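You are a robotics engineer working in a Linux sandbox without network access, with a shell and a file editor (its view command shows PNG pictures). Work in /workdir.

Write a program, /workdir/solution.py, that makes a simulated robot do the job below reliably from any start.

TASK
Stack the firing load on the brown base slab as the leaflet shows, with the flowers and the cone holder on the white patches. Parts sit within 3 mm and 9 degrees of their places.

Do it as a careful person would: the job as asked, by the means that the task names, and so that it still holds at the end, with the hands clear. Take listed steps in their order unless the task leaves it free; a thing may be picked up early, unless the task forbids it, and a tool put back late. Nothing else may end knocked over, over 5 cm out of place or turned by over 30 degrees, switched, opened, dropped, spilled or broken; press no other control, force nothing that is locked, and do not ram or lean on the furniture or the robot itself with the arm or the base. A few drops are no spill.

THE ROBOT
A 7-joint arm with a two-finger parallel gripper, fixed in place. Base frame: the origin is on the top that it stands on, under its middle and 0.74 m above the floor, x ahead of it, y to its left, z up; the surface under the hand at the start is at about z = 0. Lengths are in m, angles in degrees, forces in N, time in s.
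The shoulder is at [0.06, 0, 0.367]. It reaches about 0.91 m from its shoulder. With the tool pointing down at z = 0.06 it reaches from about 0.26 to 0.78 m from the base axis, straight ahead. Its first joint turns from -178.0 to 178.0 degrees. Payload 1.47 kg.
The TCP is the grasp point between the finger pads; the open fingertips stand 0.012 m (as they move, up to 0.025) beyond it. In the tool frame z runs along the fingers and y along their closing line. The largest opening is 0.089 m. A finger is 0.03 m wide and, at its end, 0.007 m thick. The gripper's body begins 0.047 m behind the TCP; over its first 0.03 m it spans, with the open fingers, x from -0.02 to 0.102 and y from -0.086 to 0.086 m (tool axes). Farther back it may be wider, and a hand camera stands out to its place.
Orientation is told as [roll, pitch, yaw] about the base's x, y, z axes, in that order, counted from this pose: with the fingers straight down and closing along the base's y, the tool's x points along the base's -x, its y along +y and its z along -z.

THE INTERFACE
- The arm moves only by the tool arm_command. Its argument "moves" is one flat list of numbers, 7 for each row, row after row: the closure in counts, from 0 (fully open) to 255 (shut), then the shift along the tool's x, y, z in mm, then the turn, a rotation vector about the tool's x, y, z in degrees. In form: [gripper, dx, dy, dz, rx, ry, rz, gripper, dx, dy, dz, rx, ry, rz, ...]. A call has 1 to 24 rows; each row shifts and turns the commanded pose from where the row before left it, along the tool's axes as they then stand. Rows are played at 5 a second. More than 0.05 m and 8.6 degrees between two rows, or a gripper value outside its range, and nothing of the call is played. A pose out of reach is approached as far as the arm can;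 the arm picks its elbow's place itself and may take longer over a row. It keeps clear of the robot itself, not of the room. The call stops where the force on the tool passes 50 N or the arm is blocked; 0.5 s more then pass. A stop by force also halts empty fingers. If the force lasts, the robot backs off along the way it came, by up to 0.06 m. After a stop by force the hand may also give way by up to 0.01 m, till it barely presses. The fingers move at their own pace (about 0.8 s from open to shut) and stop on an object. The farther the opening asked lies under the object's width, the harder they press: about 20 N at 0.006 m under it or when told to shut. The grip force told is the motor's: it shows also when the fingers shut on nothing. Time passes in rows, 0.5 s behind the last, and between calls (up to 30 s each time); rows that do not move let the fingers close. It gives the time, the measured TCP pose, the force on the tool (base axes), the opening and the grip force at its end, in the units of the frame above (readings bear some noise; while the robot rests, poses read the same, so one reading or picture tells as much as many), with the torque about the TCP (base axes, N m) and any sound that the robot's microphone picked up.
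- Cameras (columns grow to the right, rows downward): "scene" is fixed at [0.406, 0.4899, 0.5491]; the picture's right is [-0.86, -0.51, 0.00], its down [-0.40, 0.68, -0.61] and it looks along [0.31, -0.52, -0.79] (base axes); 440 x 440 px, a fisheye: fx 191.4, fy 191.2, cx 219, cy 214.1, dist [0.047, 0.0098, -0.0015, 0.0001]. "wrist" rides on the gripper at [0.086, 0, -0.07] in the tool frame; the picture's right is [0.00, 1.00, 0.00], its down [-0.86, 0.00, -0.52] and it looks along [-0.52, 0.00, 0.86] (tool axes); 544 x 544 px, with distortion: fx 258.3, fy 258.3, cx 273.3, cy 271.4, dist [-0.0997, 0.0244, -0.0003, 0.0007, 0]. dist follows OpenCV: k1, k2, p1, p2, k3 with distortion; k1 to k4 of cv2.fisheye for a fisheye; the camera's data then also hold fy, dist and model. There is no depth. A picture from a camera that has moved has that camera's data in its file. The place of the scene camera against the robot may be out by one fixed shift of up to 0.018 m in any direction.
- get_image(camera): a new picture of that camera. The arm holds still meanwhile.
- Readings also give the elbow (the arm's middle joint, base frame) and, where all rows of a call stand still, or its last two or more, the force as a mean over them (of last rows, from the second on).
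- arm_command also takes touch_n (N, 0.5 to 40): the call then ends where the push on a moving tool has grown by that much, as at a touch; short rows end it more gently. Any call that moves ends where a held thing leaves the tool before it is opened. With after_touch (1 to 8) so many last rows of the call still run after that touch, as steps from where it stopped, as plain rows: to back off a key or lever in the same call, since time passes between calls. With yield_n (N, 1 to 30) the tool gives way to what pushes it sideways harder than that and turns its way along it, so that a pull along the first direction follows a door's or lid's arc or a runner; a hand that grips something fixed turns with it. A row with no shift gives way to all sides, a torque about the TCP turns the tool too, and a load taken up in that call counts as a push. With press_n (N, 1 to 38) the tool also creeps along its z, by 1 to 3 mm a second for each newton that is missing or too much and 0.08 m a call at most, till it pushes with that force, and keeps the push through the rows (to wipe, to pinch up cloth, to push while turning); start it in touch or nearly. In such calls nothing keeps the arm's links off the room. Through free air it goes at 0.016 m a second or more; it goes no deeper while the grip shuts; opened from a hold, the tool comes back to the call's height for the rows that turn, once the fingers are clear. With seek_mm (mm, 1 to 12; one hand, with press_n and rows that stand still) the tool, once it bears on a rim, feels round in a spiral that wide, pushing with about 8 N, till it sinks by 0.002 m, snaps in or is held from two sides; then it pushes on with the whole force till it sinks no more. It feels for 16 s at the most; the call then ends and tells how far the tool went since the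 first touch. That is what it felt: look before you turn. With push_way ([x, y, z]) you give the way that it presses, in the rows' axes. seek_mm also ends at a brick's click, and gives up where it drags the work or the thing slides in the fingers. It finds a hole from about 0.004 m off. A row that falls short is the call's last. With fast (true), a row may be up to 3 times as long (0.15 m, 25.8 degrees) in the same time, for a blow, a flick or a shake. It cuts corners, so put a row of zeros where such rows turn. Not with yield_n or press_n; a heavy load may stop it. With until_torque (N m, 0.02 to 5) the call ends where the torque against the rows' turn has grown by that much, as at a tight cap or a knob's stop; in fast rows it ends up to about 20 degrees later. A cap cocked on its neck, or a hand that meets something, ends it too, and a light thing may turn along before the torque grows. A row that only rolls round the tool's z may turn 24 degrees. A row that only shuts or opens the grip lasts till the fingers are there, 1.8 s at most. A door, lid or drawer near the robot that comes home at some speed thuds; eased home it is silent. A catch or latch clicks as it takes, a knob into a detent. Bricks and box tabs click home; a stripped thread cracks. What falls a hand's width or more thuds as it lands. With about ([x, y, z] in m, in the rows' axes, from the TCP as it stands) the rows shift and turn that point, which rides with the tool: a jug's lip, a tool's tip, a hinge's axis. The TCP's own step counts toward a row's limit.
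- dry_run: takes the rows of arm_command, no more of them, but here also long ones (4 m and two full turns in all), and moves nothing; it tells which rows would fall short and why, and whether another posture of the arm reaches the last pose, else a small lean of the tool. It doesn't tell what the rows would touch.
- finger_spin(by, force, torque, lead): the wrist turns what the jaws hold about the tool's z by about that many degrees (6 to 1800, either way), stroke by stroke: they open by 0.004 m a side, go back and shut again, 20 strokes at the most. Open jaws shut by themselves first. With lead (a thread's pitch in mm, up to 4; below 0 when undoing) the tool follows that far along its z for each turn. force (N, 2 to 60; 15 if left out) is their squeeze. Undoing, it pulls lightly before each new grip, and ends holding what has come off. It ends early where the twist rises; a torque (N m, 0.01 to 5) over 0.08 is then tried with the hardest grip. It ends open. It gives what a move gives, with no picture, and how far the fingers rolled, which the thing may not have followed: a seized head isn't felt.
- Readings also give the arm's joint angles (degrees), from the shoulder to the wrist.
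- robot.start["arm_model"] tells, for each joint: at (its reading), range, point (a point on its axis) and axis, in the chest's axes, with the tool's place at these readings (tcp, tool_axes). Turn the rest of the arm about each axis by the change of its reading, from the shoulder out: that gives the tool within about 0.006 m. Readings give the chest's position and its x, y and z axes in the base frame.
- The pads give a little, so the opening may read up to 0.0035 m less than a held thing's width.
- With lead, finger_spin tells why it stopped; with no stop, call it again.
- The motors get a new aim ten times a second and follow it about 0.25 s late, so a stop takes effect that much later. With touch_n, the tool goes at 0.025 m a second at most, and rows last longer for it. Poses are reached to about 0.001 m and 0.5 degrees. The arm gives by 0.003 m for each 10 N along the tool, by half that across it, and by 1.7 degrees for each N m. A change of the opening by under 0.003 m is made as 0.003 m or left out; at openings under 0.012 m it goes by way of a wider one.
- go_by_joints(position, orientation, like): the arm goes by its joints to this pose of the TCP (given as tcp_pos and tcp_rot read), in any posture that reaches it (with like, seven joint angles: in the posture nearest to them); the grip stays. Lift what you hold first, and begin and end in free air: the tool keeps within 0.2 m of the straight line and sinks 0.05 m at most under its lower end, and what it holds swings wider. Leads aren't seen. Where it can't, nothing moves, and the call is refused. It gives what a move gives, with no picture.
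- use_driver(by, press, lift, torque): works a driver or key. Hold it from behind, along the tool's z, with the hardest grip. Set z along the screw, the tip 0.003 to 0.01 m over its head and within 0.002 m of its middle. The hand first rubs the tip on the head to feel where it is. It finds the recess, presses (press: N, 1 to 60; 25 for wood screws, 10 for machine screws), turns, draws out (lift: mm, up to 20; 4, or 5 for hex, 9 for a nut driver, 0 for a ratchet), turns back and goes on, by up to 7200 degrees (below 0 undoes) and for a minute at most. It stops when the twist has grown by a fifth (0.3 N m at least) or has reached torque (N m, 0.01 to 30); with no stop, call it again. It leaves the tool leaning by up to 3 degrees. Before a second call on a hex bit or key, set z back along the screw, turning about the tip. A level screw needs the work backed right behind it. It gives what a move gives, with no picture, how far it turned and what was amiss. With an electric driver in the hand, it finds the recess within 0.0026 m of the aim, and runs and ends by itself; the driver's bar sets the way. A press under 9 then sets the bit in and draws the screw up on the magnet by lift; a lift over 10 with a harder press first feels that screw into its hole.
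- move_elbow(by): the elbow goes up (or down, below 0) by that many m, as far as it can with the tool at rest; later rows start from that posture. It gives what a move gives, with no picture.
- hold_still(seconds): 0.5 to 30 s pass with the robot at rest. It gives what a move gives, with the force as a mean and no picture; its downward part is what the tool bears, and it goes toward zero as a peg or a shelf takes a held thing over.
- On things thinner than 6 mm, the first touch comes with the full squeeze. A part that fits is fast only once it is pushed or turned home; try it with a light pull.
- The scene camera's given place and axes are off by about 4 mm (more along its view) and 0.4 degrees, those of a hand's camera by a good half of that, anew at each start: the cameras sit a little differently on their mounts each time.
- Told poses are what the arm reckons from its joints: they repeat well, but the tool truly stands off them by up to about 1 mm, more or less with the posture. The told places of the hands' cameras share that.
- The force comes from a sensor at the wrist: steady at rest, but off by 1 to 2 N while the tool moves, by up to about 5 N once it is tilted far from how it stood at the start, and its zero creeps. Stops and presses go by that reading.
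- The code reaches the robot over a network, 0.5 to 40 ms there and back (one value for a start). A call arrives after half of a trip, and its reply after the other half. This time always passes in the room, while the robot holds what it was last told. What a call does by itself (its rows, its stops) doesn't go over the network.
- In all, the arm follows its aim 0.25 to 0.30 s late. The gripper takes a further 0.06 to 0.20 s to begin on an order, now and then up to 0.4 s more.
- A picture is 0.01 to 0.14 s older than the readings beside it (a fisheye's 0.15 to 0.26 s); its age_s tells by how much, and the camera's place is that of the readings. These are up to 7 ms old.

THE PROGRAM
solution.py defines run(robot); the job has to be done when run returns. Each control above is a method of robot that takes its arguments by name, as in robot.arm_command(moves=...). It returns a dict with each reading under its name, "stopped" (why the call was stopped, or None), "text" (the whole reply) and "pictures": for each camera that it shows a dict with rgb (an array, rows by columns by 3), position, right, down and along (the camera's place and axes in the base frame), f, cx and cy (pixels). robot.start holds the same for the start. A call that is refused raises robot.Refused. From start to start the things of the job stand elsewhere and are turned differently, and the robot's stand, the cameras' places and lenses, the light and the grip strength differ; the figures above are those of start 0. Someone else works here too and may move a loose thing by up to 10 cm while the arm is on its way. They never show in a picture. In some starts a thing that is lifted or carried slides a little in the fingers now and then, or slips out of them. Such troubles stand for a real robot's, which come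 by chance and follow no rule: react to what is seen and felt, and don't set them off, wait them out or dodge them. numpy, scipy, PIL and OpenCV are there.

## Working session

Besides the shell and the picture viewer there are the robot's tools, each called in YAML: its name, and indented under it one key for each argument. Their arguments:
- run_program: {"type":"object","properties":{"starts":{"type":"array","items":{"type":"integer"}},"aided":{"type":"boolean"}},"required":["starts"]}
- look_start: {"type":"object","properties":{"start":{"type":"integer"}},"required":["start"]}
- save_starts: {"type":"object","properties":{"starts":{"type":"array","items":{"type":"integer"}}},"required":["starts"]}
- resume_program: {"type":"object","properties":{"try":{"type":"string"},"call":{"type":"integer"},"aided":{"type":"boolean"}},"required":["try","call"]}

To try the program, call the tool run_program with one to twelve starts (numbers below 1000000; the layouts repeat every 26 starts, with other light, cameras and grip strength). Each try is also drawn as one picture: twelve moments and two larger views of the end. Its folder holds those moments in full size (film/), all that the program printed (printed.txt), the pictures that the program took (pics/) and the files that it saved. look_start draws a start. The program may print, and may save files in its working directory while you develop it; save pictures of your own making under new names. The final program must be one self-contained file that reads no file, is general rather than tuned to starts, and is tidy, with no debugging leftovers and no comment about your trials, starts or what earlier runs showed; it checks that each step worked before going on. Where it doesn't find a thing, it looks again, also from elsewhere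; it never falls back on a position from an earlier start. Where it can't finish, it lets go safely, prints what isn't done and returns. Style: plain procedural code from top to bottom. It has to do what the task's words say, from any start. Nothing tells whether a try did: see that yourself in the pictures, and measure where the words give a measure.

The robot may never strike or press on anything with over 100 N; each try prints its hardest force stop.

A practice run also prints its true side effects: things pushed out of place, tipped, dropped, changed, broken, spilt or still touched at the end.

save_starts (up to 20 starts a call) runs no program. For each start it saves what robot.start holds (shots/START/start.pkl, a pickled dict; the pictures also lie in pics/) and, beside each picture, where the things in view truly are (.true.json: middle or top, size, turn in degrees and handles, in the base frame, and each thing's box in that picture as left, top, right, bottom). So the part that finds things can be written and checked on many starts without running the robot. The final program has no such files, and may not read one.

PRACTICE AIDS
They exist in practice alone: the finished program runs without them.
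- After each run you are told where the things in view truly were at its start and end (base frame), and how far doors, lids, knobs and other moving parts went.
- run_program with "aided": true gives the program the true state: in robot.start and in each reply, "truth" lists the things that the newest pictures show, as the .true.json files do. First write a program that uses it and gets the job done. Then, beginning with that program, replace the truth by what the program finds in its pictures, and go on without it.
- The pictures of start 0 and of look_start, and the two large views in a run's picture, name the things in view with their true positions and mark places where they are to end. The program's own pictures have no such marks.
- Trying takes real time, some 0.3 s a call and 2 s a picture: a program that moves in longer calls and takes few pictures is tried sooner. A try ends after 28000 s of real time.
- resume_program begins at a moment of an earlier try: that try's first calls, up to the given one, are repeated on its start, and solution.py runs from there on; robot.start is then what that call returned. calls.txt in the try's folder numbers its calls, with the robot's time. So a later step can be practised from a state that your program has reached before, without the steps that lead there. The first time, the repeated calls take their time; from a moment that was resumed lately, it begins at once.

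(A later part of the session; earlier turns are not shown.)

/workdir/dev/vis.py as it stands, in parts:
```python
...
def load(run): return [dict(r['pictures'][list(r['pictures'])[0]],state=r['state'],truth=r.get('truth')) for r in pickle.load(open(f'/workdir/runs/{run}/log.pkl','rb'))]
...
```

run_program:
  starts: [2002,2003,2004,2005,2006,2007,2008,2009,2010,2011,2012,2013]
  aided: false

```text
start 2002: the program ran to its end; ended at 694 s after 433 calls; force stops 0; side effects: none; picture: runs/044_start2002/film.png
truly, at the start (base frame, m): kiln base slab middle [0.562, -0.016, 0.026], turned -43.0 degrees; tall kiln prop middle [0.482, -0.117, 0.056], turned -102.0 degrees; tall kiln prop middle [0.348, 0.187, 0.056], turned 81.0 degrees; tall kiln prop middle [0.295, 0.234, 0.056], turned -99.0 degrees; kiln shelf board middle [0.791, -0.1, 0.029], turned 135.0 degrees; short kiln prop middle [0.282, 0.081, 0.047], turned -109.0 degrees; short kiln prop middle [0.387, 0.404, 0.047], turned -93.0 degrees; short kiln prop middle [0.259, 0.141, 0.047], turned -28.0 degrees; kiln shelf board middle [0.674, -0.217, 0.029], turned 135.0 degrees; unfired rose middle [0.389, 0.227, 0.03], turned 135.0 degrees; unfired dahlia middle [0.308, 0.326, 0.028], turned 4.0 degrees; unfired peony middle [0.577, 0.199, 0.03], turned -107.0 degrees; cone holder middle [0.633, 0.096, 0.02], turned 135.0 degrees; green firing cone middle [0.408, 0.324, 0.041], turned 135.0 degrees; white firing cone middle [0.507, 0.225, 0.041], turned 135.0 degrees; blue firing cone middle [0.458, 0.274, 0.041], turned 135.0 degrees
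truly, at the end (base frame, m): kiln base slab middle [0.562, -0.016, 0.026], turned -43.0 degrees; tall kiln prop middle [0.478, -0.002, 0.074], turned 82.0 degrees; tall kiln prop middle [0.596, 0.02, 0.074], turned 83.0 degrees; kiln shelf board middle [0.562, -0.016, 0.166], turned -43.0 degrees; short kiln prop middle [0.596, 0.02, 0.144], turned 78.0 degrees; short kiln prop middle [0.477, -0.002, 0.144], turned 163.0 degrees; kiln shelf board middle [0.562, -0.017, 0.105], turned -43.0 degrees; unfired rose middle [0.622, -0.034, 0.048], turned -3.0 degrees; unfired dahlia middle [0.535, 0.033, 0.125], turned -19.0 degrees; cone holder middle [0.535, -0.048, 0.038], turned -42.0 degrees; blue firing cone middle [0.556, -0.067, 0.063], turned -41.0 degrees; kiln ware board middle [0.555, 0.018, 0.012], turned 135.0 degrees; firing load leaflet middle [0.373, -0.206, 0.133], turned 135.0 degrees

start 2003: the simulator could not run this start; take another

start 2004: the program ran to its end; ended at 824 s after 540 calls; force stops 0; side effects: none; picture: runs/044_start2004/film.png
truly, at the start (base frame, m): kiln base slab middle [0.628, -0.076, 0.026], turned 142.0 degrees; tall kiln prop middle [0.509, -0.128, 0.056], turned 27.0 degrees; tall kiln prop middle [0.441, 0.303, 0.056], turned 140.0 degrees; tall kiln prop middle [0.293, 0.175, 0.056], turned -116.0 degrees; kiln shelf board middle [0.855, -0.172, 0.029], turned 135.0 degrees; short kiln prop middle [0.263, -0.002, 0.013], turned -50.0 degrees; short kiln prop middle [0.348, 0.089, 0.047], turned -2.0 degrees; short kiln prop middle [0.389, 0.144, 0.047], turned -120.0 degrees; kiln shelf board middle [0.738, -0.288, 0.029], turned 135.0 degrees; unfired rose middle [0.442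, 0.174, 0.03], turned -135.0 degrees; unfired dahlia middle [0.381, 0.223, 0.028], turned -80.0 degrees; unfired peony middle [0.516, 0.133, 0.03], turned -131.0 degrees; cone holder middle [0.643, 0.088, 0.02], turned 159.0 degrees; green firing cone middle [0.477, 0.255, 0.041], turned 135.0 degrees; white firing cone middle [0.575, 0.155, 0.041], turned 135.0 degrees; blue firing cone middle [0.526, 0.205, 0.041], turned 135.0 degrees
truly, at the end (base frame, m): kiln base slab middle [0.628, -0.076, 0.026], turned 142.0 degrees; tall kiln prop middle [0.6, 0.005, 0.074], turned 28.0 degrees; kiln shelf board middle [0.628, -0.076, 0.105], turned 142.0 degrees; short kiln prop middle [0.6, 0.005, 0.144], turned -164.0 degrees; short kiln prop middle [0.714, -0.084, 0.144], turned 12.0 degrees; short kiln prop middle [0.597, -0.116, 0.144], turned -114.0 degrees; kiln shelf board middle [0.628, -0.077, 0.166], turned 142.0 degrees; unfired rose middle [0.567, -0.064, 0.048], turned -47.0 degrees; unfired peony middle [0.574, -0.057, 0.127], turned -111.0 degrees; cone holder middle [0.653, -0.043, 0.038], turned 142.0 degrees; blue firing cone middle [0.63, -0.026, 0.063], turned 142.0 degrees; kiln ware board middle [0.621, -0.052, 0.012], turned 135.0 degrees; firing load leaflet middle [0.418, -0.258, 0.133], turned 137.0 degrees
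Setback: the short prop cannot be picked up

start 2005: the program ran to its end; ended at 729 s after 464 calls; force stops 0; side effects: none; picture: runs/044_start2005/film.png
truly, at the start (base frame, m): kiln base slab middle [0.612, -0.067, 0.026], turned 135.0 degrees; tall kiln prop middle [0.644, -0.215, 0.056], turned 89.0 degrees; tall kiln prop middle [0.35, 0.046, 0.056], turned 135.0 degrees; tall kiln prop middle [0.322, 0.099, 0.056], turned 94.0 degrees; kiln shelf board middle [0.861, -0.171, 0.029], turned 135.0 degrees; short kiln prop middle [0.564, -0.209, 0.047], turned 122.0 degrees; short kiln prop middle [0.431, 0.126, 0.047], turned -163.0 degrees; short kiln prop middle [0.37, 0.149, 0.047], turned 160.0 degrees; kiln shelf board middle [0.745, -0.288, 0.029], turned 135.0 degrees; unfired rose middle [0.454, 0.318, 0.03], turned 139.0 degrees; unfired dahlia middle [0.476, 0.18, 0.028], turned -39.0 degrees; unfired peony middle [0.259, 0.219, 0.021], turned 93.0 degrees; cone holder middle [0.69, 0.043, 0.02], turned -158.0 degrees; green firing cone middle [0.479, 0.253, 0.041], turned 135.0 degrees; white firing cone middle [0.578, 0.154, 0.041], turned 135.0 degrees; blue firing cone middle [0.529, 0.204, 0.041], turned 135.0 degrees
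truly, at the end (base frame, m): kiln base slab middle [0.612, -0.067, 0.026], turned 135.0 degrees; tall kiln prop middle [0.594, 0.017, 0.074], turned 50.0 degrees; kiln shelf board middle [0.612, -0.067, 0.105], turned 135.0 degrees; short kiln prop middle [0.576, -0.103, 0.144], turned 122.0 degrees; short kiln prop middle [0.594, 0.017, 0.144], turned -99.0 degrees; short kiln prop middle [0.696, -0.085, 0.144], turned -154.0 degrees; kiln shelf board middle [0.612, -0.067, 0.166], turned 135.0 degrees; unfired rose middle [0.553, -0.048, 0.048], turned 132.0 degrees; cone holder middle [0.642, -0.037, 0.038], turned 135.0 degrees; blue firing cone middle [0.621, -0.017, 0.063], turned 135.0 degrees; kiln ware board middle [0.626, -0.053, 0.012], turned 135.0 degrees; firing load leaflet middle [0.425, -0.258, 0.133], turned 133.0 degrees

start 2006: the program ran to its end; ended at 756 s after 506 calls; force stops 0; side effects: none; picture: runs/044_start2006/film.png
truly, at the start (base frame, m): kiln base slab middle [0.448, -0.341, 0.026], turned 91.0 degrees; tall kiln prop middle [0.569, -0.195, 0.056], turned 166.0 degrees; tall kiln prop middle [0.384, -0.036, 0.056], turned 171.0 degrees; tall kiln prop middle [0.317, 0.063, 0.056], turned 22.0 degrees; kiln shelf board middle [0.556, -0.589, 0.029], turned 91.0 degrees; short kiln prop middle [0.255, -0.074, 0.012], turned 92.0 degrees; short kiln prop middle [0.494, 0.061, 0.047], turned 179.0 degrees; short kiln prop middle [0.455, 0.051, 0.047], turned -3.0 degrees; kiln shelf board middle [0.391, -0.592, 0.029], turned 91.0 degrees; unfired rose middle [0.455, -0.045, 0.03], turned -94.0 degrees; unfired dahlia middle [0.571, 0.042, 0.028], turned -111.0 degrees; unfired peony middle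 [0.322, -0.4, 0.03], turned 174.0 degrees; cone holder middle [0.569, -0.431, 0.02], turned 60.0 degrees; green firing cone middle [0.575, -0.018, 0.041], turned 91.0 degrees; white firing cone middle [0.577, -0.158, 0.041], turned 91.0 degrees; blue firing cone middle [0.576, -0.088, 0.041], turned 91.0 degrees
truly, at the end (base frame, m): kiln base slab middle [0.448, -0.341, 0.026], turned 91.0 degrees; tall kiln prop middle [0.495, -0.268, 0.074], turned 93.0 degrees; kiln shelf board middle [0.448, -0.341, 0.105], turned 91.0 degrees; short kiln prop middle [0.494, -0.268, 0.144], turned -35.0 degrees; short kiln prop middle [0.398, -0.341, 0.144], turned -100.0 degrees; short kiln prop middle [0.497, -0.411, 0.144], turned 47.0 degrees; kiln shelf board middle [0.448, -0.34, 0.166], turned 91.0 degrees; unfired rose middle [0.419, -0.287, 0.048], turned -75.0 degrees; unfired peony middle [0.429, -0.288, 0.127], turned 167.0 degrees; cone holder middle [0.492, -0.341, 0.038], turned 91.0 degrees; blue firing cone middle [0.491, -0.311, 0.063], turned 91.0 degrees; kiln ware board middle [0.468, -0.34, 0.012], turned 91.0 degrees; firing load leaflet middle [0.179, -0.345, 0.133], turned 91.0 degrees

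start 2007: the program ran to its end; ended at 2229 s after 1318 calls; force stops 0; side effects: none; picture: runs/044_start2007/film.png
truly, at the start (base frame, m): kiln base slab middle [0.54, 0.008, 0.026], turned 134.0 degrees; tall kiln prop middle [0.352, 0.157, 0.056], turned 3.0 degrees; tall kiln prop middle [0.183, 0.206, 0.056], turned 120.0 degrees; tall kiln prop middle [0.221, 0.187, 0.056], turned 134.0 degrees; kiln shelf board middle [0.787, -0.101, 0.029], turned 134.0 degrees; short kiln prop middle [0.206, 0.091, 0.012], turned 135.0 degrees; short kiln prop middle [0.306, 0.206, 0.047], turned 65.0 degrees; short kiln prop middle [0.275, 0.239, 0.047], turned 134.0 degrees; kiln shelf board middle [0.668, -0.215, 0.029], turned 134.0 degrees; unfired rose middle [0.392, 0.234, 0.03], turned 134.0 degrees; unfired dahlia middle [0.357, 0.374, 0.028], turned 159.0 degrees; unfired peony middle [0.428, -0.038, 0.03], turned -32.0 degrees; cone holder middle [0.667, 0.057, 0.02], turned 168.0 degrees; green firing cone middle [0.413, 0.331, 0.041], turned 134.0 degrees; white firing cone middle [0.51, 0.23, 0.041], turned 134.0 degrees; blue firing cone middle [0.462, 0.28, 0.041], turned 134.0 degrees
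truly, at the end (base frame, m): kiln base slab middle [0.54, 0.008, 0.026], turned 134.0 degrees; tall kiln prop middle [0.504, -0.027, 0.074], turned -2.0 degrees; kiln shelf board middle [0.787, -0.101, 0.029], turned 134.0 degrees; short kiln prop middle [0.524, 0.093, 0.144], turned 80.0 degrees; short kiln prop middle [0.624, -0.011, 0.144], turned 108.0 degrees; short kiln prop middle [0.413, -0.071, 0.025], turned -125.0 degrees; kiln shelf board middle [0.54, 0.008, 0.105], turned 134.0 degrees; unfired rose middle [0.48, 0.03, 0.048], turned -169.0 degrees; unfired dahlia middle [0.565, -0.043, 0.125], turned 126.0 degrees; unfired peony middle [0.491, 0.034, 0.127], turned 4.0 degrees; cone holder middle [0.57, 0.037, 0.038], turned 134.0 degrees; kiln ware board middle [0.554, 0.022, 0.012], turned 134.0 degrees; firing load leaflet middle [0.361, -0.2, 0.133], turned 134.0 degrees
Setback: the peony slipped out of the fingers
Setback: the short prop is not where it was seen
Setback: the short prop cannot be picked up
Setback: the short prop cannot be picked up
Setback: the short prop cannot be picked up
Setback: the short prop cannot be picked up
Setback: the short prop cannot be picked up
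Setback: the short prop cannot be picked up
Setback: the short prop cannot be picked up
Setback: the short prop cannot be picked up
Setback: the short prop cannot be picked up
Setback: the short prop cannot be picked up
Setback: the short prop cannot be picked up
Setback: the short prop cannot be picked up
Setback: the short prop cannot be picked up
Setback: the short prop cannot be picked up
Not done: the short prop is not in its place on the board.
Not done: the board is not in its place on the board.

start 2008: the simulator could not run this start; take another

start 2009: the program ran to its end; ended at 995 s after 626 calls; force stops 0; side effects: none; picture: runs/044_start2009/film.png
truly, at the start (base frame, m): kiln base slab middle [0.61, -0.065, 0.026], turned 135.0 degrees; tall kiln prop middle [0.638, 0.137, 0.056], turned 156.0 degrees; tall kiln prop middle [0.269, 0.147, 0.056], turned -41.0 degrees; tall kiln prop middle [0.344, 0.138, 0.056], turned 44.0 degrees; kiln shelf board middle [0.86, -0.169, 0.029], turned 135.0 degrees; short kiln prop middle [0.547, 0.237, 0.047], turned 150.0 degrees; short kiln prop middle [0.33, 0.05, 0.047], turned 10.0 degrees; short kiln prop middle [0.336, 0.217, 0.047], turned 79.0 degrees; kiln shelf board middle [0.744, -0.285, 0.029], turned 135.0 degrees; unfired rose middle [0.458, 0.158, 0.03], turned 135.0 degrees; unfired dahlia middle [0.426, 0.301, 0.028], turned -137.0 degrees; unfired peony middle [0.563, -0.192, 0.03], turned 38.0 degrees; cone holder middle [0.75, -0.027, 0.02], turned 151.0 degrees; green firing cone middle [0.477, 0.255, 0.041], turned 135.0 degrees; white firing cone middle [0.577, 0.156, 0.041], turned 135.0 degrees; blue firing cone middle [0.527, 0.205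, 0.041], turned 135.0 degrees
truly, at the end (base frame, m): kiln base slab middle [0.61, -0.065, 0.026], turned 135.0 degrees; tall kiln prop middle [0.575, -0.1, 0.074], turned 169.0 degrees; kiln shelf board middle [0.61, -0.064, 0.105], turned 135.0 degrees; short kiln prop middle [0.694, -0.083, 0.144], turned -121.0 degrees; short kiln prop middle [0.575, -0.1, 0.144], turned 120.0 degrees; kiln shelf board middle [0.61, -0.065, 0.166], turned 135.0 degrees; unfired rose middle [0.552, -0.046, 0.048], turned 116.0 degrees; unfired dahlia middle [0.635, -0.115, 0.125], turned -145.0 degrees; unfired peony middle [0.56, -0.04, 0.127], turned 29.0 degrees; cone holder middle [0.639, -0.035, 0.038], turned 135.0 degrees; blue firing cone middle [0.619, -0.014, 0.063], turned 135.0 degrees; kiln ware board middle [0.624, -0.051, 0.012], turned 135.0 degrees; firing load leaflet middle [0.405, -0.244, 0.133], turned 132.0 degrees
Setback: the holder slipped out of the fingers
Setback: the peony is not where it was seen

start 2010: the program ran to its end; ended at 749 s after 482 calls; force stops 0; side effects: none; picture: runs/044_start2010/film.png
truly, at the start (base frame, m): kiln base slab middle [0.48, 0.385, 0.026], turned 180.0 degrees; tall kiln prop middle [0.255, 0.48, 0.056], turned 67.0 degrees; tall kiln prop middle [0.084, 0.302, 0.056], turned -36.0 degrees; tall kiln prop middle [0.209, 0.422, 0.056], turned 90.0 degrees; kiln shelf board middle [0.73, 0.488, 0.029], turned 180.0 degrees; short kiln prop middle [0.606, 0.469, 0.047], turned 20.0 degrees; short kiln prop middle [0.194, 0.309, 0.047], turned -23.0 degrees; short kiln prop middle [0.203, 0.261, 0.047], turned 32.0 degrees; kiln shelf board middle [0.73, 0.323, 0.029],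 turned 180.0 degrees; unfired rose middle [0.086, 0.545, 0.03], turned 26.0 degrees; unfired dahlia middle [0.082, 0.43, 0.028], turned -131.0 degrees; unfired peony middle [0.328, 0.46, 0.03], turned -34.0 degrees; cone holder middle [0.48, 0.515, 0.02], turned -180.0 degrees; green firing cone middle [0.16, 0.518, 0.041], turned 180.0 degrees; white firing cone middle [0.3, 0.518, 0.041], turned 180.0 degrees; blue firing cone middle [0.23, 0.518, 0.041], turned 180.0 degrees
truly, at the end (base frame, m): kiln base slab middle [0.48, 0.385, 0.026], turned 180.0 degrees; tall kiln prop middle [0.552, 0.432, 0.074], turned 70.0 degrees; tall kiln prop middle [0.409, 0.432, 0.074], turned 64.0 degrees; kiln shelf board middle [0.48, 0.385, 0.105], turned -180.0 degrees; short kiln prop middle [0.48, 0.336, 0.144], turned 15.0 degrees; short kiln prop middle [0.552, 0.432, 0.144], turned -11.0 degrees; short kiln prop middle [0.409, 0.432, 0.144], turned 39.0 degrees; kiln shelf board middle [0.481, 0.385, 0.166], turned 180.0 degrees; unfired rose middle [0.426, 0.357, 0.048], turned 25.0 degrees; cone holder middle [0.48, 0.428, 0.038], turned 180.0 degrees; blue firing cone middle [0.451, 0.427, 0.063], turned 180.0 degrees; kiln ware board middle [0.48, 0.405, 0.012], turned 180.0 degrees; firing load leaflet middle [0.516, 0.113, 0.133], turned 179.0 degrees

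start 2011: the program ran to its end; ended at 840 s after 508 calls; force stops 0; side effects: none; picture: runs/044_start2011/film.png
truly, at the start (base frame, m): kiln base slab middle [0.43, -0.421, 0.026], turned 90.0 degrees; tall kiln prop middle [0.601, -0.226, 0.056], turned -66.0 degrees; tall kiln prop middle [0.326, -0.028, 0.056], turned -125.0 degrees; tall kiln prop middle [0.36, -0.112, 0.056], turned -96.0 degrees; kiln shelf board middle [0.533, -0.671, 0.029], turned 90.0 degrees; short kiln prop middle [0.299, -0.317, 0.047], turned -95.0 degrees; short kiln prop middle [0.601, -0.151, 0.047], turned -111.0 degrees; short kiln prop middle [0.392, -0.052, 0.047], turned -99.0 degrees; kiln shelf board middle [0.368, -0.671, 0.029], turned 90.0 degrees; unfired rose middle [0.606, -0.029, 0.03], turned 90.0 degrees; unfired dahlia middle [0.464, -0.081, 0.028], turned 114.0 degrees; unfired peony middle [0.516, -0.002, 0.03], turned -45.0 degrees; cone holder middle [0.559, -0.501, 0.02], turned -47.0 degrees; green firing cone middle [0.563, -0.101, 0.041], turned 90.0 degrees; white firing cone middle [0.563, -0.241, 0.041], turned 90.0 degrees; blue firing cone middle [0.563, -0.171, 0.041], turned 90.0 degrees
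truly, at the end (base frame, m): kiln base slab middle [0.43, -0.421, 0.026], turned 90.0 degrees; kiln shelf board middle [0.43, -0.421, 0.105], turned 90.0 degrees; short kiln prop middle [0.38, -0.421, 0.144], turned 47.0 degrees; short kiln prop middle [0.476, -0.493, 0.144], turned -63.0 degrees; kiln shelf board middle [0.429, -0.421, 0.166], turned 90.0 degrees; cone holder middle [0.472, -0.42, 0.038], turned 90.0 degrees; blue firing cone middle [0.472, -0.391, 0.063], turned 90.0 degrees; kiln ware board middle [0.45, -0.421, 0.012], turned 90.0 degrees; firing load leaflet middle [0.17, -0.43, 0.133], turned 90.0 degrees
Setback: the tall prop slipped out of the fingers

start 2012: the program ran to its end; ended at 715 s after 460 calls; force stops 0; side effects: none; picture: runs/044_start2012/film.png
truly, at the start (base frame, m): kiln base slab middle [0.612, -0.067, 0.026], turned 135.0 degrees; tall kiln prop middle [0.428, -0.035, 0.056], turned 0.0 degrees; tall kiln prop middle [0.278, 0.165, 0.056], turned -4.0 degrees; tall kiln prop middle [0.319, 0.132, 0.056], turned 48.0 degrees; kiln shelf board middle [0.861, -0.171, 0.029], turned 135.0 degrees; short kiln prop middle [0.489, 0.004, 0.047], turned 172.0 degrees; short kiln prop middle [0.407, 0.221, 0.047], turned -123.0 degrees; short kiln prop middle [0.412, 0.294, 0.047], turned -100.0 degrees; kiln shelf board middle [0.745, -0.288, 0.029], turned 135.0 degrees; unfired rose middle [0.46, 0.157, 0.03], turned 135.0 degrees; unfired dahlia middle [0.374, 0.176, 0.028], turned 38.0 degrees; unfired peony middle [0.628, 0.124, 0.03], turned -43.0 degrees; cone holder middle [0.722, -0.008, 0.02], turned -13.0 degrees; green firing cone middle [0.479, 0.253, 0.041], turned 135.0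 degrees; white firing cone middle [0.578, 0.154, 0.041], turned 135.0 degrees; blue firing cone middle [0.529, 0.204, 0.041], turned 135.0 degrees
truly, at the end (base frame, m): kiln base slab middle [0.612, -0.067, 0.026], turned 135.0 degrees; tall kiln prop middle [0.594, 0.017, 0.074], turned 96.0 degrees; kiln shelf board middle [0.612, -0.068, 0.105], turned 135.0 degrees; short kiln prop middle [0.594, 0.017, 0.144], turned -89.0 degrees; short kiln prop middle [0.696, -0.085, 0.144], turned -82.0 degrees; short kiln prop middle [0.576, -0.103, 0.144], turned -95.0 degrees; kiln shelf board middle [0.612, -0.068, 0.166], turned 135.0 degrees; unfired rose middle [0.554, -0.048, 0.048], turned 133.0 degrees; unfired peony middle [0.562, -0.042, 0.127], turned -28.0 degrees; cone holder middle [0.642, -0.037, 0.038], turned 134.0 degrees; blue firing cone middle [0.621, -0.017, 0.063], turned 134.0 degrees; kiln ware board middle [0.626, -0.053, 0.012], turned 135.0 degrees; firing load leaflet middle [0.464, -0.292, 0.133], turned 134.0 degrees

start 2013: the program ran to its end; ended at 768 s after 485 calls; force stops 0; side effects: none; picture: runs/044_start2013/film.png
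truly, at the start (base frame, m): kiln base slab middle [0.458, 0.45, 0.026], turned -176.0 degrees; tall kiln prop middle [0.277, 0.344, 0.056], turned -58.0 degrees; tall kiln prop middle [0.102, 0.391, 0.056], turned -8.0 degrees; tall kiln prop middle [0.04, 0.541, 0.056], turned 125.0 degrees; kiln shelf board middle [0.68, 0.538, 0.029], turned 180.0 degrees; short kiln prop middle [0.359, 0.578, 0.047], turned -170.0 degrees; short kiln prop middle [0.093, 0.603, 0.047], turned -93.0 degrees; short kiln prop middle [0.059, 0.375, 0.047], turned -81.0 degrees; kiln shelf board middle [0.68, 0.373, 0.029], turned 180.0 degrees; unfired rose middle [0.163, 0.366, 0.03], turned 72.0 degrees; unfired dahlia middle [0.08, 0.485, 0.028], turned 180.0 degrees; unfired peony middle [0.279, 0.461, 0.03], turned -5.0 degrees; cone holder middle [0.43, 0.565, 0.02], turned -180.0 degrees; white firing cone middle [0.25, 0.568, 0.041], turned 180.0 degrees; firing load leaflet middle [0.526, 0.163, 0.133], turned 177.0 degrees; kiln ware board middle [0.43, 0.455, 0.012], turned 180.0 degrees
truly, at the end (base frame, m): kiln base slab middle [0.458, 0.45, 0.026], turned -176.0 degrees; kiln shelf board middle [0.458, 0.45, 0.105], turned -176.0 degrees; short kiln prop middle [0.461, 0.4, 0.144], turned -113.0 degrees; short kiln prop middle [0.527, 0.502, 0.144], turned -48.0 degrees; short kiln prop middle [0.383, 0.492, 0.144], turned -9.0 degrees; kiln shelf board middle [0.458, 0.45, 0.166], turned -176.0 degrees; unfired rose middle [0.405, 0.42, 0.048], turned 84.0 degrees; unfired peony middle [0.406, 0.428, 0.127], turned -36.0 degrees; cone holder middle [0.455, 0.492, 0.038], turned -176.0 degrees; blue firing cone middle [0.426, 0.489, 0.063], turned -176.0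 degrees; kiln ware board middle [0.43, 0.455, 0.012], turned 180.0 degrees; firing load leaflet middle [0.526, 0.163, 0.133], turned 177.0 degrees
```

```bash
cd /workdir && ls runs/044_start2007 runs/044_start2007/film | head -40; cat dev/tr.sh; cat dev/score.py; cat dev/mkresume.sh; cat dev/solution_wrapper.py; tail -5 runs/044_start2007/calls.txt | cut -c1-300
```

```text
runs/044_start2007:
calls.txt
film
film.png
pics
printed.txt
solution.py

runs/044_start2007/film:
00_0s.png
01_62s.png
02_140s.png
03_218s.png
04_341s.png
05_477s.png
06_743s.png
07_971s.png
08_1234s.png
09_1536s.png
10_1815s.png
11_2229s.png
# compact trace; with V=1 everything, else only what stands out
for d in "$@"; do for r in /workdir/runs/$d*; do echo "== $r"; python3 /workdir/dev/trace.py $r; tail -1 $r/printed.txt | cut -c1-60; done; done
from runlog import *
import os
def score(d):
    L=pickle.load(open(d+'/log.pkl','rb')); T=[L['truth'][n] for n in sorted(L['truth']) if L['truth'][n]]
    if not T: return
    S=[[t for t in x if 'slab' in t['name']] for x in T]; S=[s[0] for s in S if s][-1]
    if not any(t['kind']=='slab' for t in L['things']): return
    est=[t for t in L['things'] if t['kind']=='slab'][0]['pose']
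    yaw=m.heading(est) if abs(m.wrapped(m.heading(est)-S['yaw']))<0.6 else S['yaw']
    bases={'slab':m.frame((*np.array(S['centre'][:2])*1000,12),m.turn('z',yaw))}; out=[]
    for kind,base,at in m.STEPS:
        p=bases[base]@m.frame(at); bases.setdefault(kind,p); c=m.middle(dict(kind=kind,pose=p)) if 'cone' not in kind else m.carry(p,[(0,2.33,29.1)])[0]
        e=None
        for x in T[::-1]:
            cand=[t for t in x if kindof(t['name'])==kind and np.linalg.norm(np.array(t['centre'])*1000-c)<25]
            if cand: t=cand[0]; e=np.array(t['centre'])*1000-c; break
        if e is None: out.append(kind[:2]+' ??'); continue
        tw=0 if m.family(kind) in m.ROUND else abs(m.wrapped(t['yaw']-yaw))
        out.append(f"{kind[:2]} {np.linalg.norm(e[:2]):.1f}"+(f"z{e[2]:.0f}" if abs(e[2])>1.5 else '')+(f"y{tw:.0f}" if tw>1.5 else '')+(f"t{t['tilt']}" if t.get('tilt',0)>1 else ''))
    print(os.path.basename(d),' '.join(out))
for a in sys.argv[1:]:
    for d in sorted(glob.glob(f'/workdir/runs/{a}*')): score(d)
# sh mkresume.sh RUN CALL : solution.py that goes on after a setback at that call
cat > /workdir/solution.py <<END
import sys,pickle; sys.path.insert(0,'/workdir/dev'); import wrap
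def run(robot):
    S=pickle.load(open('/workdir/runs/$1/log.pkl','rb'))['states']; state=S[max(c for c in S if c<=$2)]
    def first(job):
        job.update(grip=255,held=None); wrap.m.let_go(job); wrap.m.take_stock(job)
    wrap.resume(robot,state,first)
END
import sys; sys.path.insert(0,'/workdir/dev'); import wrap; from wrap import run
1314 2226.0 s go_by_joints
1315 2227.0 s hold_still
1316 2227.1 s get_image
1317 2228.6 s arm_command
1318 2229.4 s arm_command
```

View /workdir/runs/044_start2007/film.png

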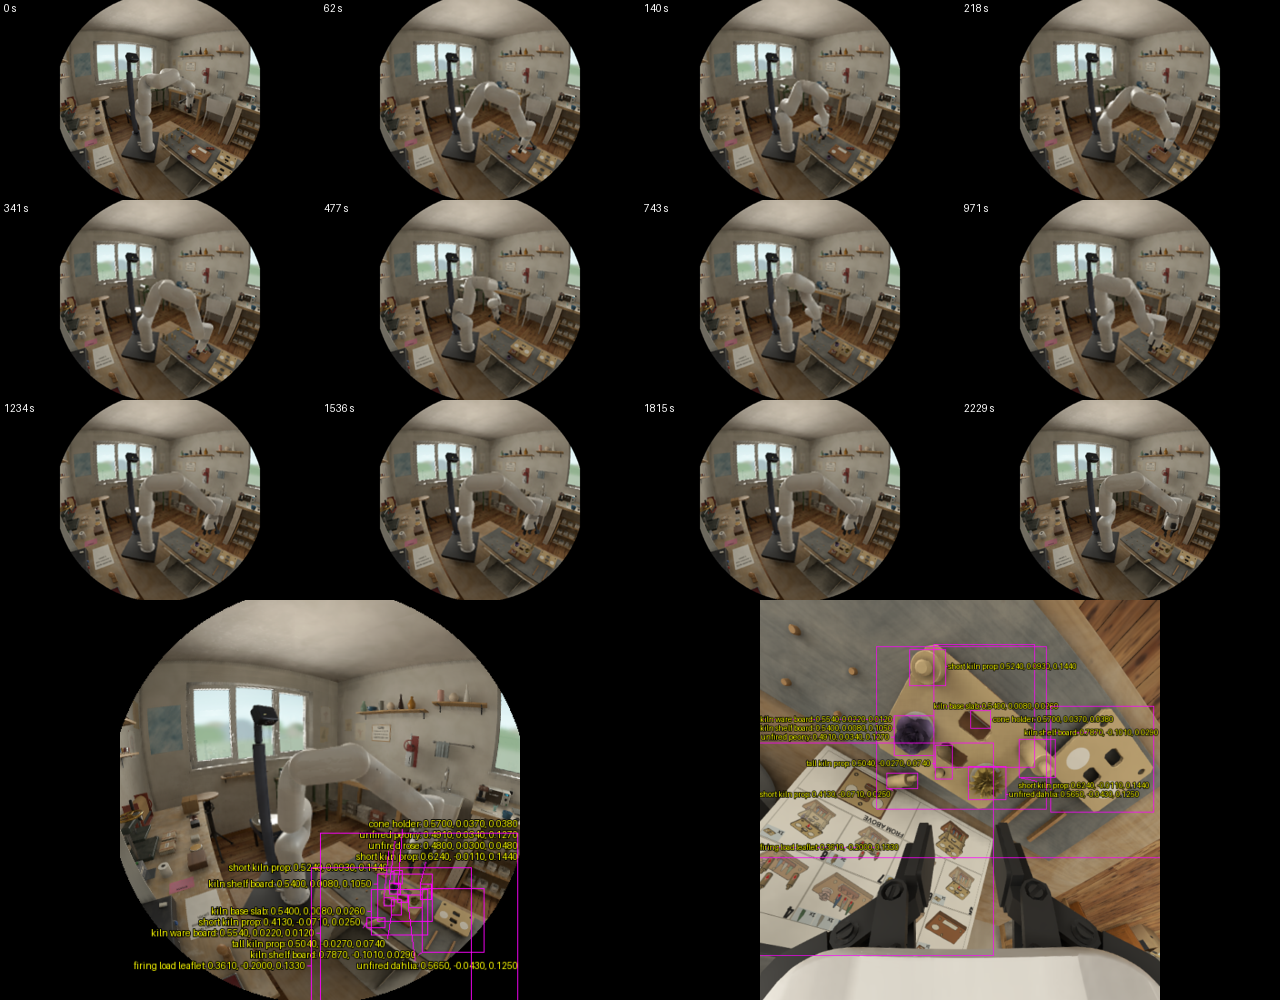

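```bash
cd /workdir && cat dev/wrap.py; cat dev/runlog.py; cat dev/trace.py; ls runs/044_start2007/pics | head -5; ls runs/044_start2007/pics | wc -l; cat runs/044_start2007/pics/$(ls runs/044_start2007/pics | grep json | sed -n 5p)
```

```text
import sys,time,pickle,traceback,os,importlib.util
import numpy as np
spec=importlib.util.spec_from_file_location('main',os.environ.get('MAIN','/workdir/dev/main.py')); m=importlib.util.module_from_spec(spec); spec.loader.exec_module(m)
np.set_printoptions(precision=1,suppress=True,linewidth=200)
LOG=dict(fits=[],n=0,calls=0,truth={},time={},err=[]); J={}; STOP=[None]; LIMIT=[1300]
class Done(BaseException): pass
class Proxy:
    def __init__(s,r): s.r=r; s.start=r.start; s.Refused=r.Refused
    def __getattr__(s,k):
        def f(**kw):
            LOG['calls']+=1; t=time.time()
            if LOG['calls']>LIMIT[0] or os.path.exists('/workdir/dev/HALT'): raise Done
            try: out=getattr(s.r,k)(**kw)
            except s.r.Refused as e: say('REFUSED',k,e,np.array(kw.get('like',0))); raise
            LOG['time'][k]=LOG['time'].get(k,0)+time.time()-t
            if k=='get_image': LOG['n']+=1; LOG['truth'][LOG['n']]=out.get('truth')
            else:
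                J['clock']=out['clock']; J['last']=(k,(out['stopped'] or '')[:60],out['tcp_pos'],out['ft_force'],out['width']); J['force']=out['ft_force']
                if out['stopped'] and 'as much as was asked' not in out['stopped']: say('STOP',k,out['stopped'][:200])
                elif 'out of reach' in out['text']: say('OUT OF REACH',out['text'][-160:])
                if 'thud' in out['text'] or 'sound' in out['text'].lower(): say('SOUND',[l for l in out['text'].split('\n') if 'thud' in l or 'sound' in l.lower()][0][-150:])
            return out
        return f
def say(*a):
    s=' '.join(str(x) for x in a); open('trace.txt','a').write(f"[{LOG['calls']} p{LOG['n']} {J.get('clock',0):.0f}s] {s}\n")
def wrap(name,before=None,after=None):
    f=getattr(m,name)
    def g(*a,**k):
        b=before(*a,**k) if before else None
        r=f(*a,**k)
        if after: after(r,b,*a,**k)
        return r
    setattr(m,name,g)
def short(t): return t['kind'].replace(' cone','').replace(' prop','')
def snapped(v,b,job): v['n']=LOG['n']; J['job']=job; LOG.setdefault('width',{})[LOG['n']]=job['width']; LOG.update(mount=job['mount'],grey=job['grey'],mat=job.get('mat'))
wrap('snap',after=snapped)
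def keep(tag,t,views): LOG['fits'].append((tag,{k:t[k] for k in ('kind','pose','sunk','support') if k in t},[v['n'] for v in views]))
def refitted(r,b,job,thing,views,*a,**k):
    if len(views)>3: return
    keep('refit',r,views); say(' ',short(thing),f"s{r['support']:.2f}"+(f"/{r['in_sight']:.0f}" if r['in_sight']<40 else ''),(m.middle(r)-m.middle(thing))[:2])
wrap('refit',after=refitted)
def measured(r,g,job,view):
    t=job['held']; a=job['tool']@np.linalg.inv(g); b=job['tool']@np.linalg.inv(t['grasp']); R=m.turn('z',m.heading(job['tool']))
    f=m.fit(dict(t,pose=b),[m.expectant(view,[])],np.full(6,1e-3),reaches=(1,)); keep('hand',f,[view])
    ry=(m.Rotation.from_matrix(b[:3,:3]@a[:3,:3].T).as_rotvec(degrees=True)@R)[1]
    say(' hand',f"s{f['support']:.2f}",(b[:3,3]-a[:3,3])@R,f'ry{ry:.1f}' if abs(ry)>.05 else '')
wrap('measure_grasp',before=lambda job,view:job['held']['grasp'],after=measured)
wrap('lower',after=lambda r,b,job,goal,force:say(f' gap {r:.1f}',(job['tool']-goal)[:2,3],'' if job['stopped'] else 'NO TOUCH'))
wrap('note',after=lambda r,b,job,reading,goal:LOG['err'].append((LOG['calls'],bool(job['stopped']),(job['tool']-goal)[:3,3],job['tool'][:3,3])))
def picking(job,t,g):
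    T=t['pose']@g; say('PICK',short(t),m.middle(t).round().astype(int),f"y{m.heading(T):.0f} p{-np.degrees(np.arcsin(T[2,0])):.0f}",'' if m.upright(t) else 'lying')
wrap('pick',before=picking,after=lambda r,b,job,t,g:say(f" w{job['width']:.1f}"))
def placed(r,b,job,t,base,step,spin):
    if 'base' not in t: say(' AGAIN')
    else: say(' off',(np.linalg.inv(m.ideal_pose(t))@t['pose'])[:2,3])
    if STOP[0] and STOP[0](job): raise Done
wrap('put_in_place',after=placed)
wrap('require',before=lambda c,t:None if c else say('  REQ',J.get('last')))
wrap('check_level',before=lambda job,*a:say('CHECK'))
wrap('set_down',before=lambda job,T:say(' SET DOWN',T[:3,3],f'tilt {m.tilt(T):.0f}'))
wrap('survey',after=lambda r,b,job:say('survey',', '.join(f"{t['kind']}{'' if m.upright(t) else ' L'} {t['support']:.2f}" for t in job['things'] if m.is_loose(t) and (t.get('support',1)<0.6 or not m.upright(t))),len(job['things'])))
wrap('study',after=lambda r,b,job,t:say('study',t['kind'],f"s{t['support']:.2f} tilt {m.tilt(t['pose']):.0f}"))
wrap('measure_mount',after=lambda r,b,job,*a:say('mount',np.round(job['mount'],2).tolist()))
SAID=[]
def told(*a):
    say('##',*a); print(*a); SAID.append((str(a),len(m.steps_left(J['job'])) if 'job' in J else 0))
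    if len(SAID)>2 and len(set(SAID[-3:]))==1 and a[0]=='Setback:': raise Done
m.print=told
def run(robot):
    t0=time.time()
    try: m.run(Proxy(robot))
    except Done: pass
    except Exception: say(traceback.format_exc()); print(traceback.format_exc()[-600:])
    job=J['job']; LOG['things']=[{k:t[k] for k in ('kind','pose','step') if k in t} for t in job['things']]
    pickle.dump(LOG,open('log.pkl','wb')); print('calls',LOG['calls'],'pics',LOG['n'],f'{time.time()-t0:.0f}s',{k:round(v) for k,v in LOG['time'].items()})
def peeked(r,b,prop,views,length=32):
    if length==32:
        P=m.carry(prop['pose'],m.grid([0],[0],m.corners_of(prop['kind'])[:,2].max()-np.arange(6,32,4))); lab=np.array([m.lookup(v['labels'],m.project(v,P)) for v in views])
        if not r or not (lab==m.LABEL['clay']).any(): say(' THERE?',r,lab.tolist())
wrap('could_be_there',after=peeked)
wrap('check_props',before=lambda job,base:say(' peek'))
import copy
def keep_state(job,step): LOG.setdefault('states',{})[LOG['calls']]=copy.deepcopy({k:v for k,v in job.items() if k!='robot'})
wrap('advance',before=keep_state)
def resume(robot,state,first=None):
    """Go on from a kept state instead of the first take_stock."""
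    take=m.take_stock
    def once(job):
        m.take_stock=take; keep={k:job[k] for k in ('robot','tool','aim','width','joints','stopped')}; job.update(state); job.update(keep); J['job']=job
        if first: first(job)
    m.take_stock=once; run(robot)
import sys,json,glob;sys.path.insert(0,'/workdir/dev')
from data import *
import main as m
def open_run(name):
    d=glob.glob(f'/workdir/runs/{name}*')[0]; L=pickle.load(open(d+'/log.pkl','rb')); L['dir']=d
    L['files']=[f for f in sorted(glob.glob(d+'/pics/*_wrist.png'),key=lambda f:int(f.split('/')[-1].split('_')[0])) if '/000_' not in f]; return L
def view(L,n,mount=None):
    f=L['files'][n-1]; p=json.load(open(f[:-3]+'json')); p['rgb']=cv2.imread(f)[...,::-1].copy()
    v=m.make_view(p,L['mount'] if mount is None else mount,[]); tool=v['told']@np.linalg.inv(m.frame((86,0,-70),AX)); w=width(L,n)
    v['fingers']=np.split(m.carry(tool,m.finger_points(w,w)),2); v['tool']=tool
    v=m.develop(v,L['mat'],L['grey']); v['n']=n; return v
AX=m.Rotation.from_matrix(np.array([[0,1,0],[-0.857,0,-0.515],[-0.515,0,0.857]]).T).as_matrix()
def width(L,n):
    if 'width' in L: return L['width'][n]
    import re; w=op=89
    for l in open(L['dir']+'/trace.txt'):
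        k=re.match(r'\[\d+ p(\d+) \d+s\] (.*)',l)
        if not k or int(k[1])>=n: continue
        if k[2].startswith('PICK'): w=op={'ta':38,'sh':38,'ho':36,'bo':35,'gr':26,'wh':26,'bl':26}.get(k[2][5:7],62)
        elif re.match(r' w\d',k[2]): w=float(k[2][2:])
        elif k[2].startswith(' gap'): w=op
    return w
def show(L,sel,r=80,s=2,cols=5,labels=False,out='/tmp/o.png'):
    ims=[];lab=[]
    for tag,t,ns in L['fits']:
        for n in ns:
            if sel(tag,t,n):
                v=view(L,n); big=t['kind'] in m.FLAT
                for lb in ((False,True) if labels else (False,)):
                    ims.append(cv2.resize(zoom(v,[(t,t['pose'])],v['pose'][:3,3]+100*v['pose'][:3,2],270,1,lb),(2*r*s,)*2,interpolation=cv2.INTER_AREA) if big else zoom(v,[(t,t['pose'])],m.middle(t),r,s,lb)); lab.append(f"{n} {tag} {t['support']:.2f}")
    mont(ims,out,cols,0,lab)
import sys,re,os
V=os.environ.get('V'); rows=[]
for l in open(sys.argv[1]+'/trace.txt'):
    k=re.match(r'\[(\d+) (p\d+) \d+s\] (.*)',l)
    if not k: rows.append(['','',l.rstrip()]); continue
    t=re.sub(r' +\]',']',re.sub(r'\[ +','[',re.sub(' +',' ',k[3].strip())))
    if k[3].startswith(" ") and rows: rows[-1].append(t)
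    else: rows.append([k[1],k[2],t])
def nums(t): return [abs(float(x)) for x in re.findall(r'-?\d+\.\d*',t[t.index('['):])] if '[' in t else [0]
def odd(t):
    if t=='peek' or re.match(r'w\d',t): return False
    if t.startswith('gap'): return abs(float(t.split()[1]))>2.5 or 'NO' in t
    if t.startswith('off'): return sum(x*x for x in nums(t))**.5>1.5
    if t.startswith('hand'): return max(nums(t))>2.9
    k=re.search(r' s(\d\.\d\d)',t)
    if k: return float(k[1])<0.38 or max(nums(t))>2
    return True
out=[]
for c,p,h,*rest in rows:
    o=[t for t in rest if V or odd(t)]
    if h.startswith('PICK'):
        pitch=abs(int(re.search(r' p(-?\d+)',h)[1]))
        if o or pitch>30: out.append(f'\n{c} {p} '+h[5:]+'; '+'; '.join(o)+'\n')
        else: out.append(h.split()[1][:2])
    elif h.startswith('CHECK'): out.append(f'\n{c} {p} CHECK '+'; '.join(o)+'\n' if o else 'C')
    elif h.startswith('study') and not V and float(re.search(r' s(\d\.\d\d)',h)[1])>0.5 and h.endswith('tilt 0'): pass
    else: out.append(f'\n{c} {p} '+h.replace('; the commanded pose is now the measured one','')+' '+'; '.join(o)+'\n')
print(re.sub(r' *\n[\n ]*','\n',' '.join(out)).strip())
000_scene.json
000_scene.png
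000_wrist.json
000_wrist.png
005_wrist.json
650
{"position": [0.3947, 0.3634, 0.4998], "right": [0.9967, -0.082, 0.0011], "down": [-0.0707, -0.8533, 0.5166], "along": [-0.0413, -0.5148, -0.8562], "f": 258.3, "cx": 273.3, "cy": 271.4, "fy": 258.3, "dist": [-0.0997, 0.0244, -0.0003, 0.0007, 0], "model": "radial", "age_s": 0.078}
```

```bash
cd /workdir && python - <<'E'
import glob,json,os,numpy as np
fs=sorted(glob.glob('runs/044_start2007/pics/*wrist.json'))
calls=[l.split() for l in open('runs/044_start2007/calls.txt') if 'get_image' in l]
print(len(fs),len(calls))
for f in fs[:140]:
    j=json.load(open(f)); p=np.array(j['position']); a=np.array(j['along'])
    print(os.path.basename(f), np.round(p*1000), np.round((p+a*(0.03-p[2])/a[2])[:2]*1000))
E
```

```text
324 323
000_wrist.json [346. 315. 398.] [568. 315.]
005_wrist.json [381. 193. 500.] [403. 475.]
008_wrist.json [473. 272. 500.] [192. 295.]
012_wrist.json [395. 363. 500.] [372.  81.]
015_wrist.json [302. 286. 500.] [585. 264.]
019_wrist.json [488. 169. 414.] [221. -89.]
022_wrist.json [651. -92. 440.] [ 444. -292.]
026_wrist.json [ 728. -157.  382.] [ 650. -232.]
029_wrist.json [639.  34. 382.] [561. -41.]
033_wrist.json [441.  24. 382.] [411. -80.]
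036_wrist.json [466. 243. 382.] [386. 168.]
040_wrist.json [324. 386. 378.] [202. 267.]
043_wrist.json [386. 292. 311.] [116.  30.]
047_wrist.json [480. -56. 220.] [561.  26.]
052_wrist.json [602. -55. 165.] [543.   2.]
056_wrist.json [600.  67. 220.] [520. -15.]
061_wrist.json [479.  65. 165.] [538.   8.]
067_wrist.json [421. 126. 184.] [367. 323.]
070_wrist.json [482. 298. 184.] [315. 180.]
074_wrist.json [300. 297. 184.] [469. 179.]
080_wrist.json [474. 256. 174.] [390. 234.]
091_wrist.json [505. 111. 156.] [483.  37.]
098_wrist.json [507. 111. 176.] [482.  26.]
1002_wrist.json [400.  40. 178.] [ 421. -156.]
1006_wrist.json [556. -67. 342.] [514. 149.]
1009_wrist.json [553.  84. 343.] [ 517. -132.]
1013_wrist.json [ 726. -158.  382.] [728. -50.]
1016_wrist.json [638.  36. 382.] [640. 143.]
1019_wrist.json [440.  25. 382.] [443. 133.]
1022_wrist.json [465. 244. 382.] [468. 352.]
1025_wrist.json [285. 346. 382.] [232. 441.]
1028_wrist.json [216. 199. 377.] [205. 247.]
102_wrist.json [554. -67. 263.] [524.  93.]
1032_wrist.json [555. -67. 342.] [513. 148.]
1035_wrist.json [553.  84. 342.] [ 519. -132.]
1038_wrist.json [555. -67. 342.] [514. 148.]
1041_wrist.json [553.  84. 342.] [ 519. -132.]
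1045_wrist.json [ 380. -119.  206.] [447. -17.]
1050_wrist.json [520. -97. 178.] [328. -50.]
1055_wrist.json [400.  40. 178.] [ 421. -157.]
1059_wrist.json [556. -68. 342.] [513. 147.]
1062_wrist.json [552.  84. 342.] [ 518. -131.]
1066_wrist.json [ 726. -158.  381.] [681. -58.]
1069_wrist.json [638.  35. 382.] [594. 134.]
106_wrist.json [552.  84. 263.] [525. -77.]
1072_wrist.json [440.  25. 381.] [396. 124.]
1075_wrist.json [466. 243. 381.] [421. 342.]
1078_wrist.json [285. 346. 382.] [240. 446.]
1081_wrist.json [207. 197. 378.] [187. 242.]
1085_wrist.json [556. -67. 342.] [513. 149.]
1088_wrist.json [552.  84. 342.] [ 517. -131.]
1091_wrist.json [555. -66. 342.] [513. 149.]
1094_wrist.json [552.  85. 342.] [ 518. -131.]
1098_wrist.json [ 379. -118.  205.] [447. -16.]
1103_wrist.json [520. -97. 178.] [327. -49.]
1108_wrist.json [399.  40. 178.] [ 420. -156.]
1112_wrist.json [555. -68. 342.] [513. 149.]
1115_wrist.json [553.  84. 342.] [ 517. -132.]
1119_wrist.json [ 726. -158.  382.] [644. -86.]
111_wrist.json [750.  38. 175.] [665.  56.]
1122_wrist.json [638.  35. 382.] [556. 107.]
1125_wrist.json [440.  24. 382.] [405. 129.]
1128_wrist.json [466. 243. 382.] [383. 315.]
1131_wrist.json [284. 347. 382.] [201. 419.]
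1134_wrist.json [144. 218. 363.] [147. 215.]
1138_wrist.json [555. -67. 342.] [513. 149.]
1141_wrist.json [552.  85. 342.] [ 518. -130.]
1144_wrist.json [555. -67. 342.] [512. 148.]
1147_wrist.json [552.  85. 343.] [ 517. -132.]
1151_wrist.json [ 379. -118.  205.] [448. -16.]
1156_wrist.json [520. -96. 178.] [328. -50.]
1161_wrist.json [400.  40. 178.] [ 422. -156.]
1165_wrist.json [555. -67. 342.] [513. 147.]
1168_wrist.json [552.  84. 342.] [ 518. -133.]
1172_wrist.json [ 726. -158.  382.] [ 623. -128.]
1175_wrist.json [638.  35. 381.] [533.  65.]
1178_wrist.json [550.  -7. 364.] [325.  59.]
1181_wrist.json [466. 243. 382.] [361. 274.]
1184_wrist.json [284. 346. 382.] [179. 377.]
1187_wrist.json [439.  81. 311.] [ 80. 187.]
1190_wrist.json [555. -67. 342.] [513. 148.]
1194_wrist.json [552.  84. 342.] [ 517. -132.]
1197_wrist.json [555. -67. 342.] [513. 149.]
1200_wrist.json [552.  84. 342.] [ 518. -133.]
1204_wrist.json [ 380. -118.  206.] [449. -16.]
1209_wrist.json [520. -97. 178.] [327. -50.]
1214_wrist.json [399.  41. 178.] [ 422. -156.]
1218_wrist.json [555. -68. 341.] [513. 149.]
1221_wrist.json [552.  84. 342.] [ 518. -131.]
1225_wrist.json [ 726. -157.  381.] [ 617. -174.]
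1228_wrist.json [639.  34. 381.] [530.  17.]
122_wrist.json [629. -25. 157.] [576.  31.]
1231_wrist.json [553.  42. 364.] [321.   8.]
1234_wrist.json [466. 243. 382.] [358. 226.]
1237_wrist.json [284. 346. 382.] [176. 357.]
1240_wrist.json [444. 175. 312.] [ 74. 119.]
1243_wrist.json [554. -67. 342.] [512. 149.]
1246_wrist.json [552.  85. 342.] [ 518. -132.]
1249_wrist.json [554. -67. 342.] [512. 148.]
1253_wrist.json [552.  85. 342.] [ 518. -133.]
1257_wrist.json [ 380. -119.  206.] [448. -16.]
1262_wrist.json [520. -97. 179.] [327. -49.]
1267_wrist.json [399.  41. 179.] [ 420. -157.]
1271_wrist.json [554. -67. 342.] [513. 150.]
1274_wrist.json [552.  84. 342.] [ 517. -133.]
1278_wrist.json [ 725. -158.  381.] [ 635. -218.]
1281_wrist.json [638.  34. 382.] [547. -27.]
1284_wrist.json [440.  25. 381.] [420. -83.]
1287_wrist.json [466. 244. 382.] [376. 184.]
128_wrist.json [629. -25. 176.] [568.  39.]
1290_wrist.json [332. 379. 378.] [191. 284.]
1293_wrist.json [411. 263. 312.] [100.  54.]
1296_wrist.json [555. -68. 342.] [513. 149.]
1299_wrist.json [552.  85. 342.] [ 518. -132.]
1302_wrist.json [555. -67. 342.] [513. 149.]
1305_wrist.json [552.  84. 342.] [ 518. -133.]
1309_wrist.json [ 380. -119.  206.] [448. -16.]
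1315_wrist.json [520. -97. 179.] [328. -50.]
1320_wrist.json [400.  40. 179.] [ 421. -156.]
1324_wrist.json [555. -67. 342.] [513. 149.]
1327_wrist.json [552.  84. 342.] [ 519. -131.]
1331_wrist.json [ 726. -158.  382.] [ 670. -251.]
1334_wrist.json [638.  34. 381.] [582. -59.]
1337_wrist.json [441.  24. 382.] [409. -79.]
1340_wrist.json [466. 243. 382.] [410. 151.]
1343_wrist.json [314. 396. 377.] [225. 250.]
1346_wrist.json [343. 328. 312.] [150.   9.]
1349_wrist.json [555. -67. 342.] [513. 149.]
1352_wrist.json [553.  84. 343.] [ 518. -131.]
1355_wrist.json [555. -67. 342.] [513. 148.]
1358_wrist.json [553.  84. 342.] [ 518. -133.]
135_wrist.json [472. 268. 187.] [407. 337.]
1362_wrist.json [ 379. -119.  205.] [447. -17.]
1367_wrist.json [520. -98. 178.] [328. -50.]
1372_wrist.json [400.  40. 178.] [ 421. -158.]
1376_wrist.json [555. -66. 342.] [513. 147.]
1379_wrist.json [553.  84. 343.] [ 518. -132.]
145_wrist.json [650. -47. 184.] [585.  21.]
154_wrist.json [650. -48. 192.] [582.  24.]
160_wrist.json [570. 168. 187.] [504. 236.]
```

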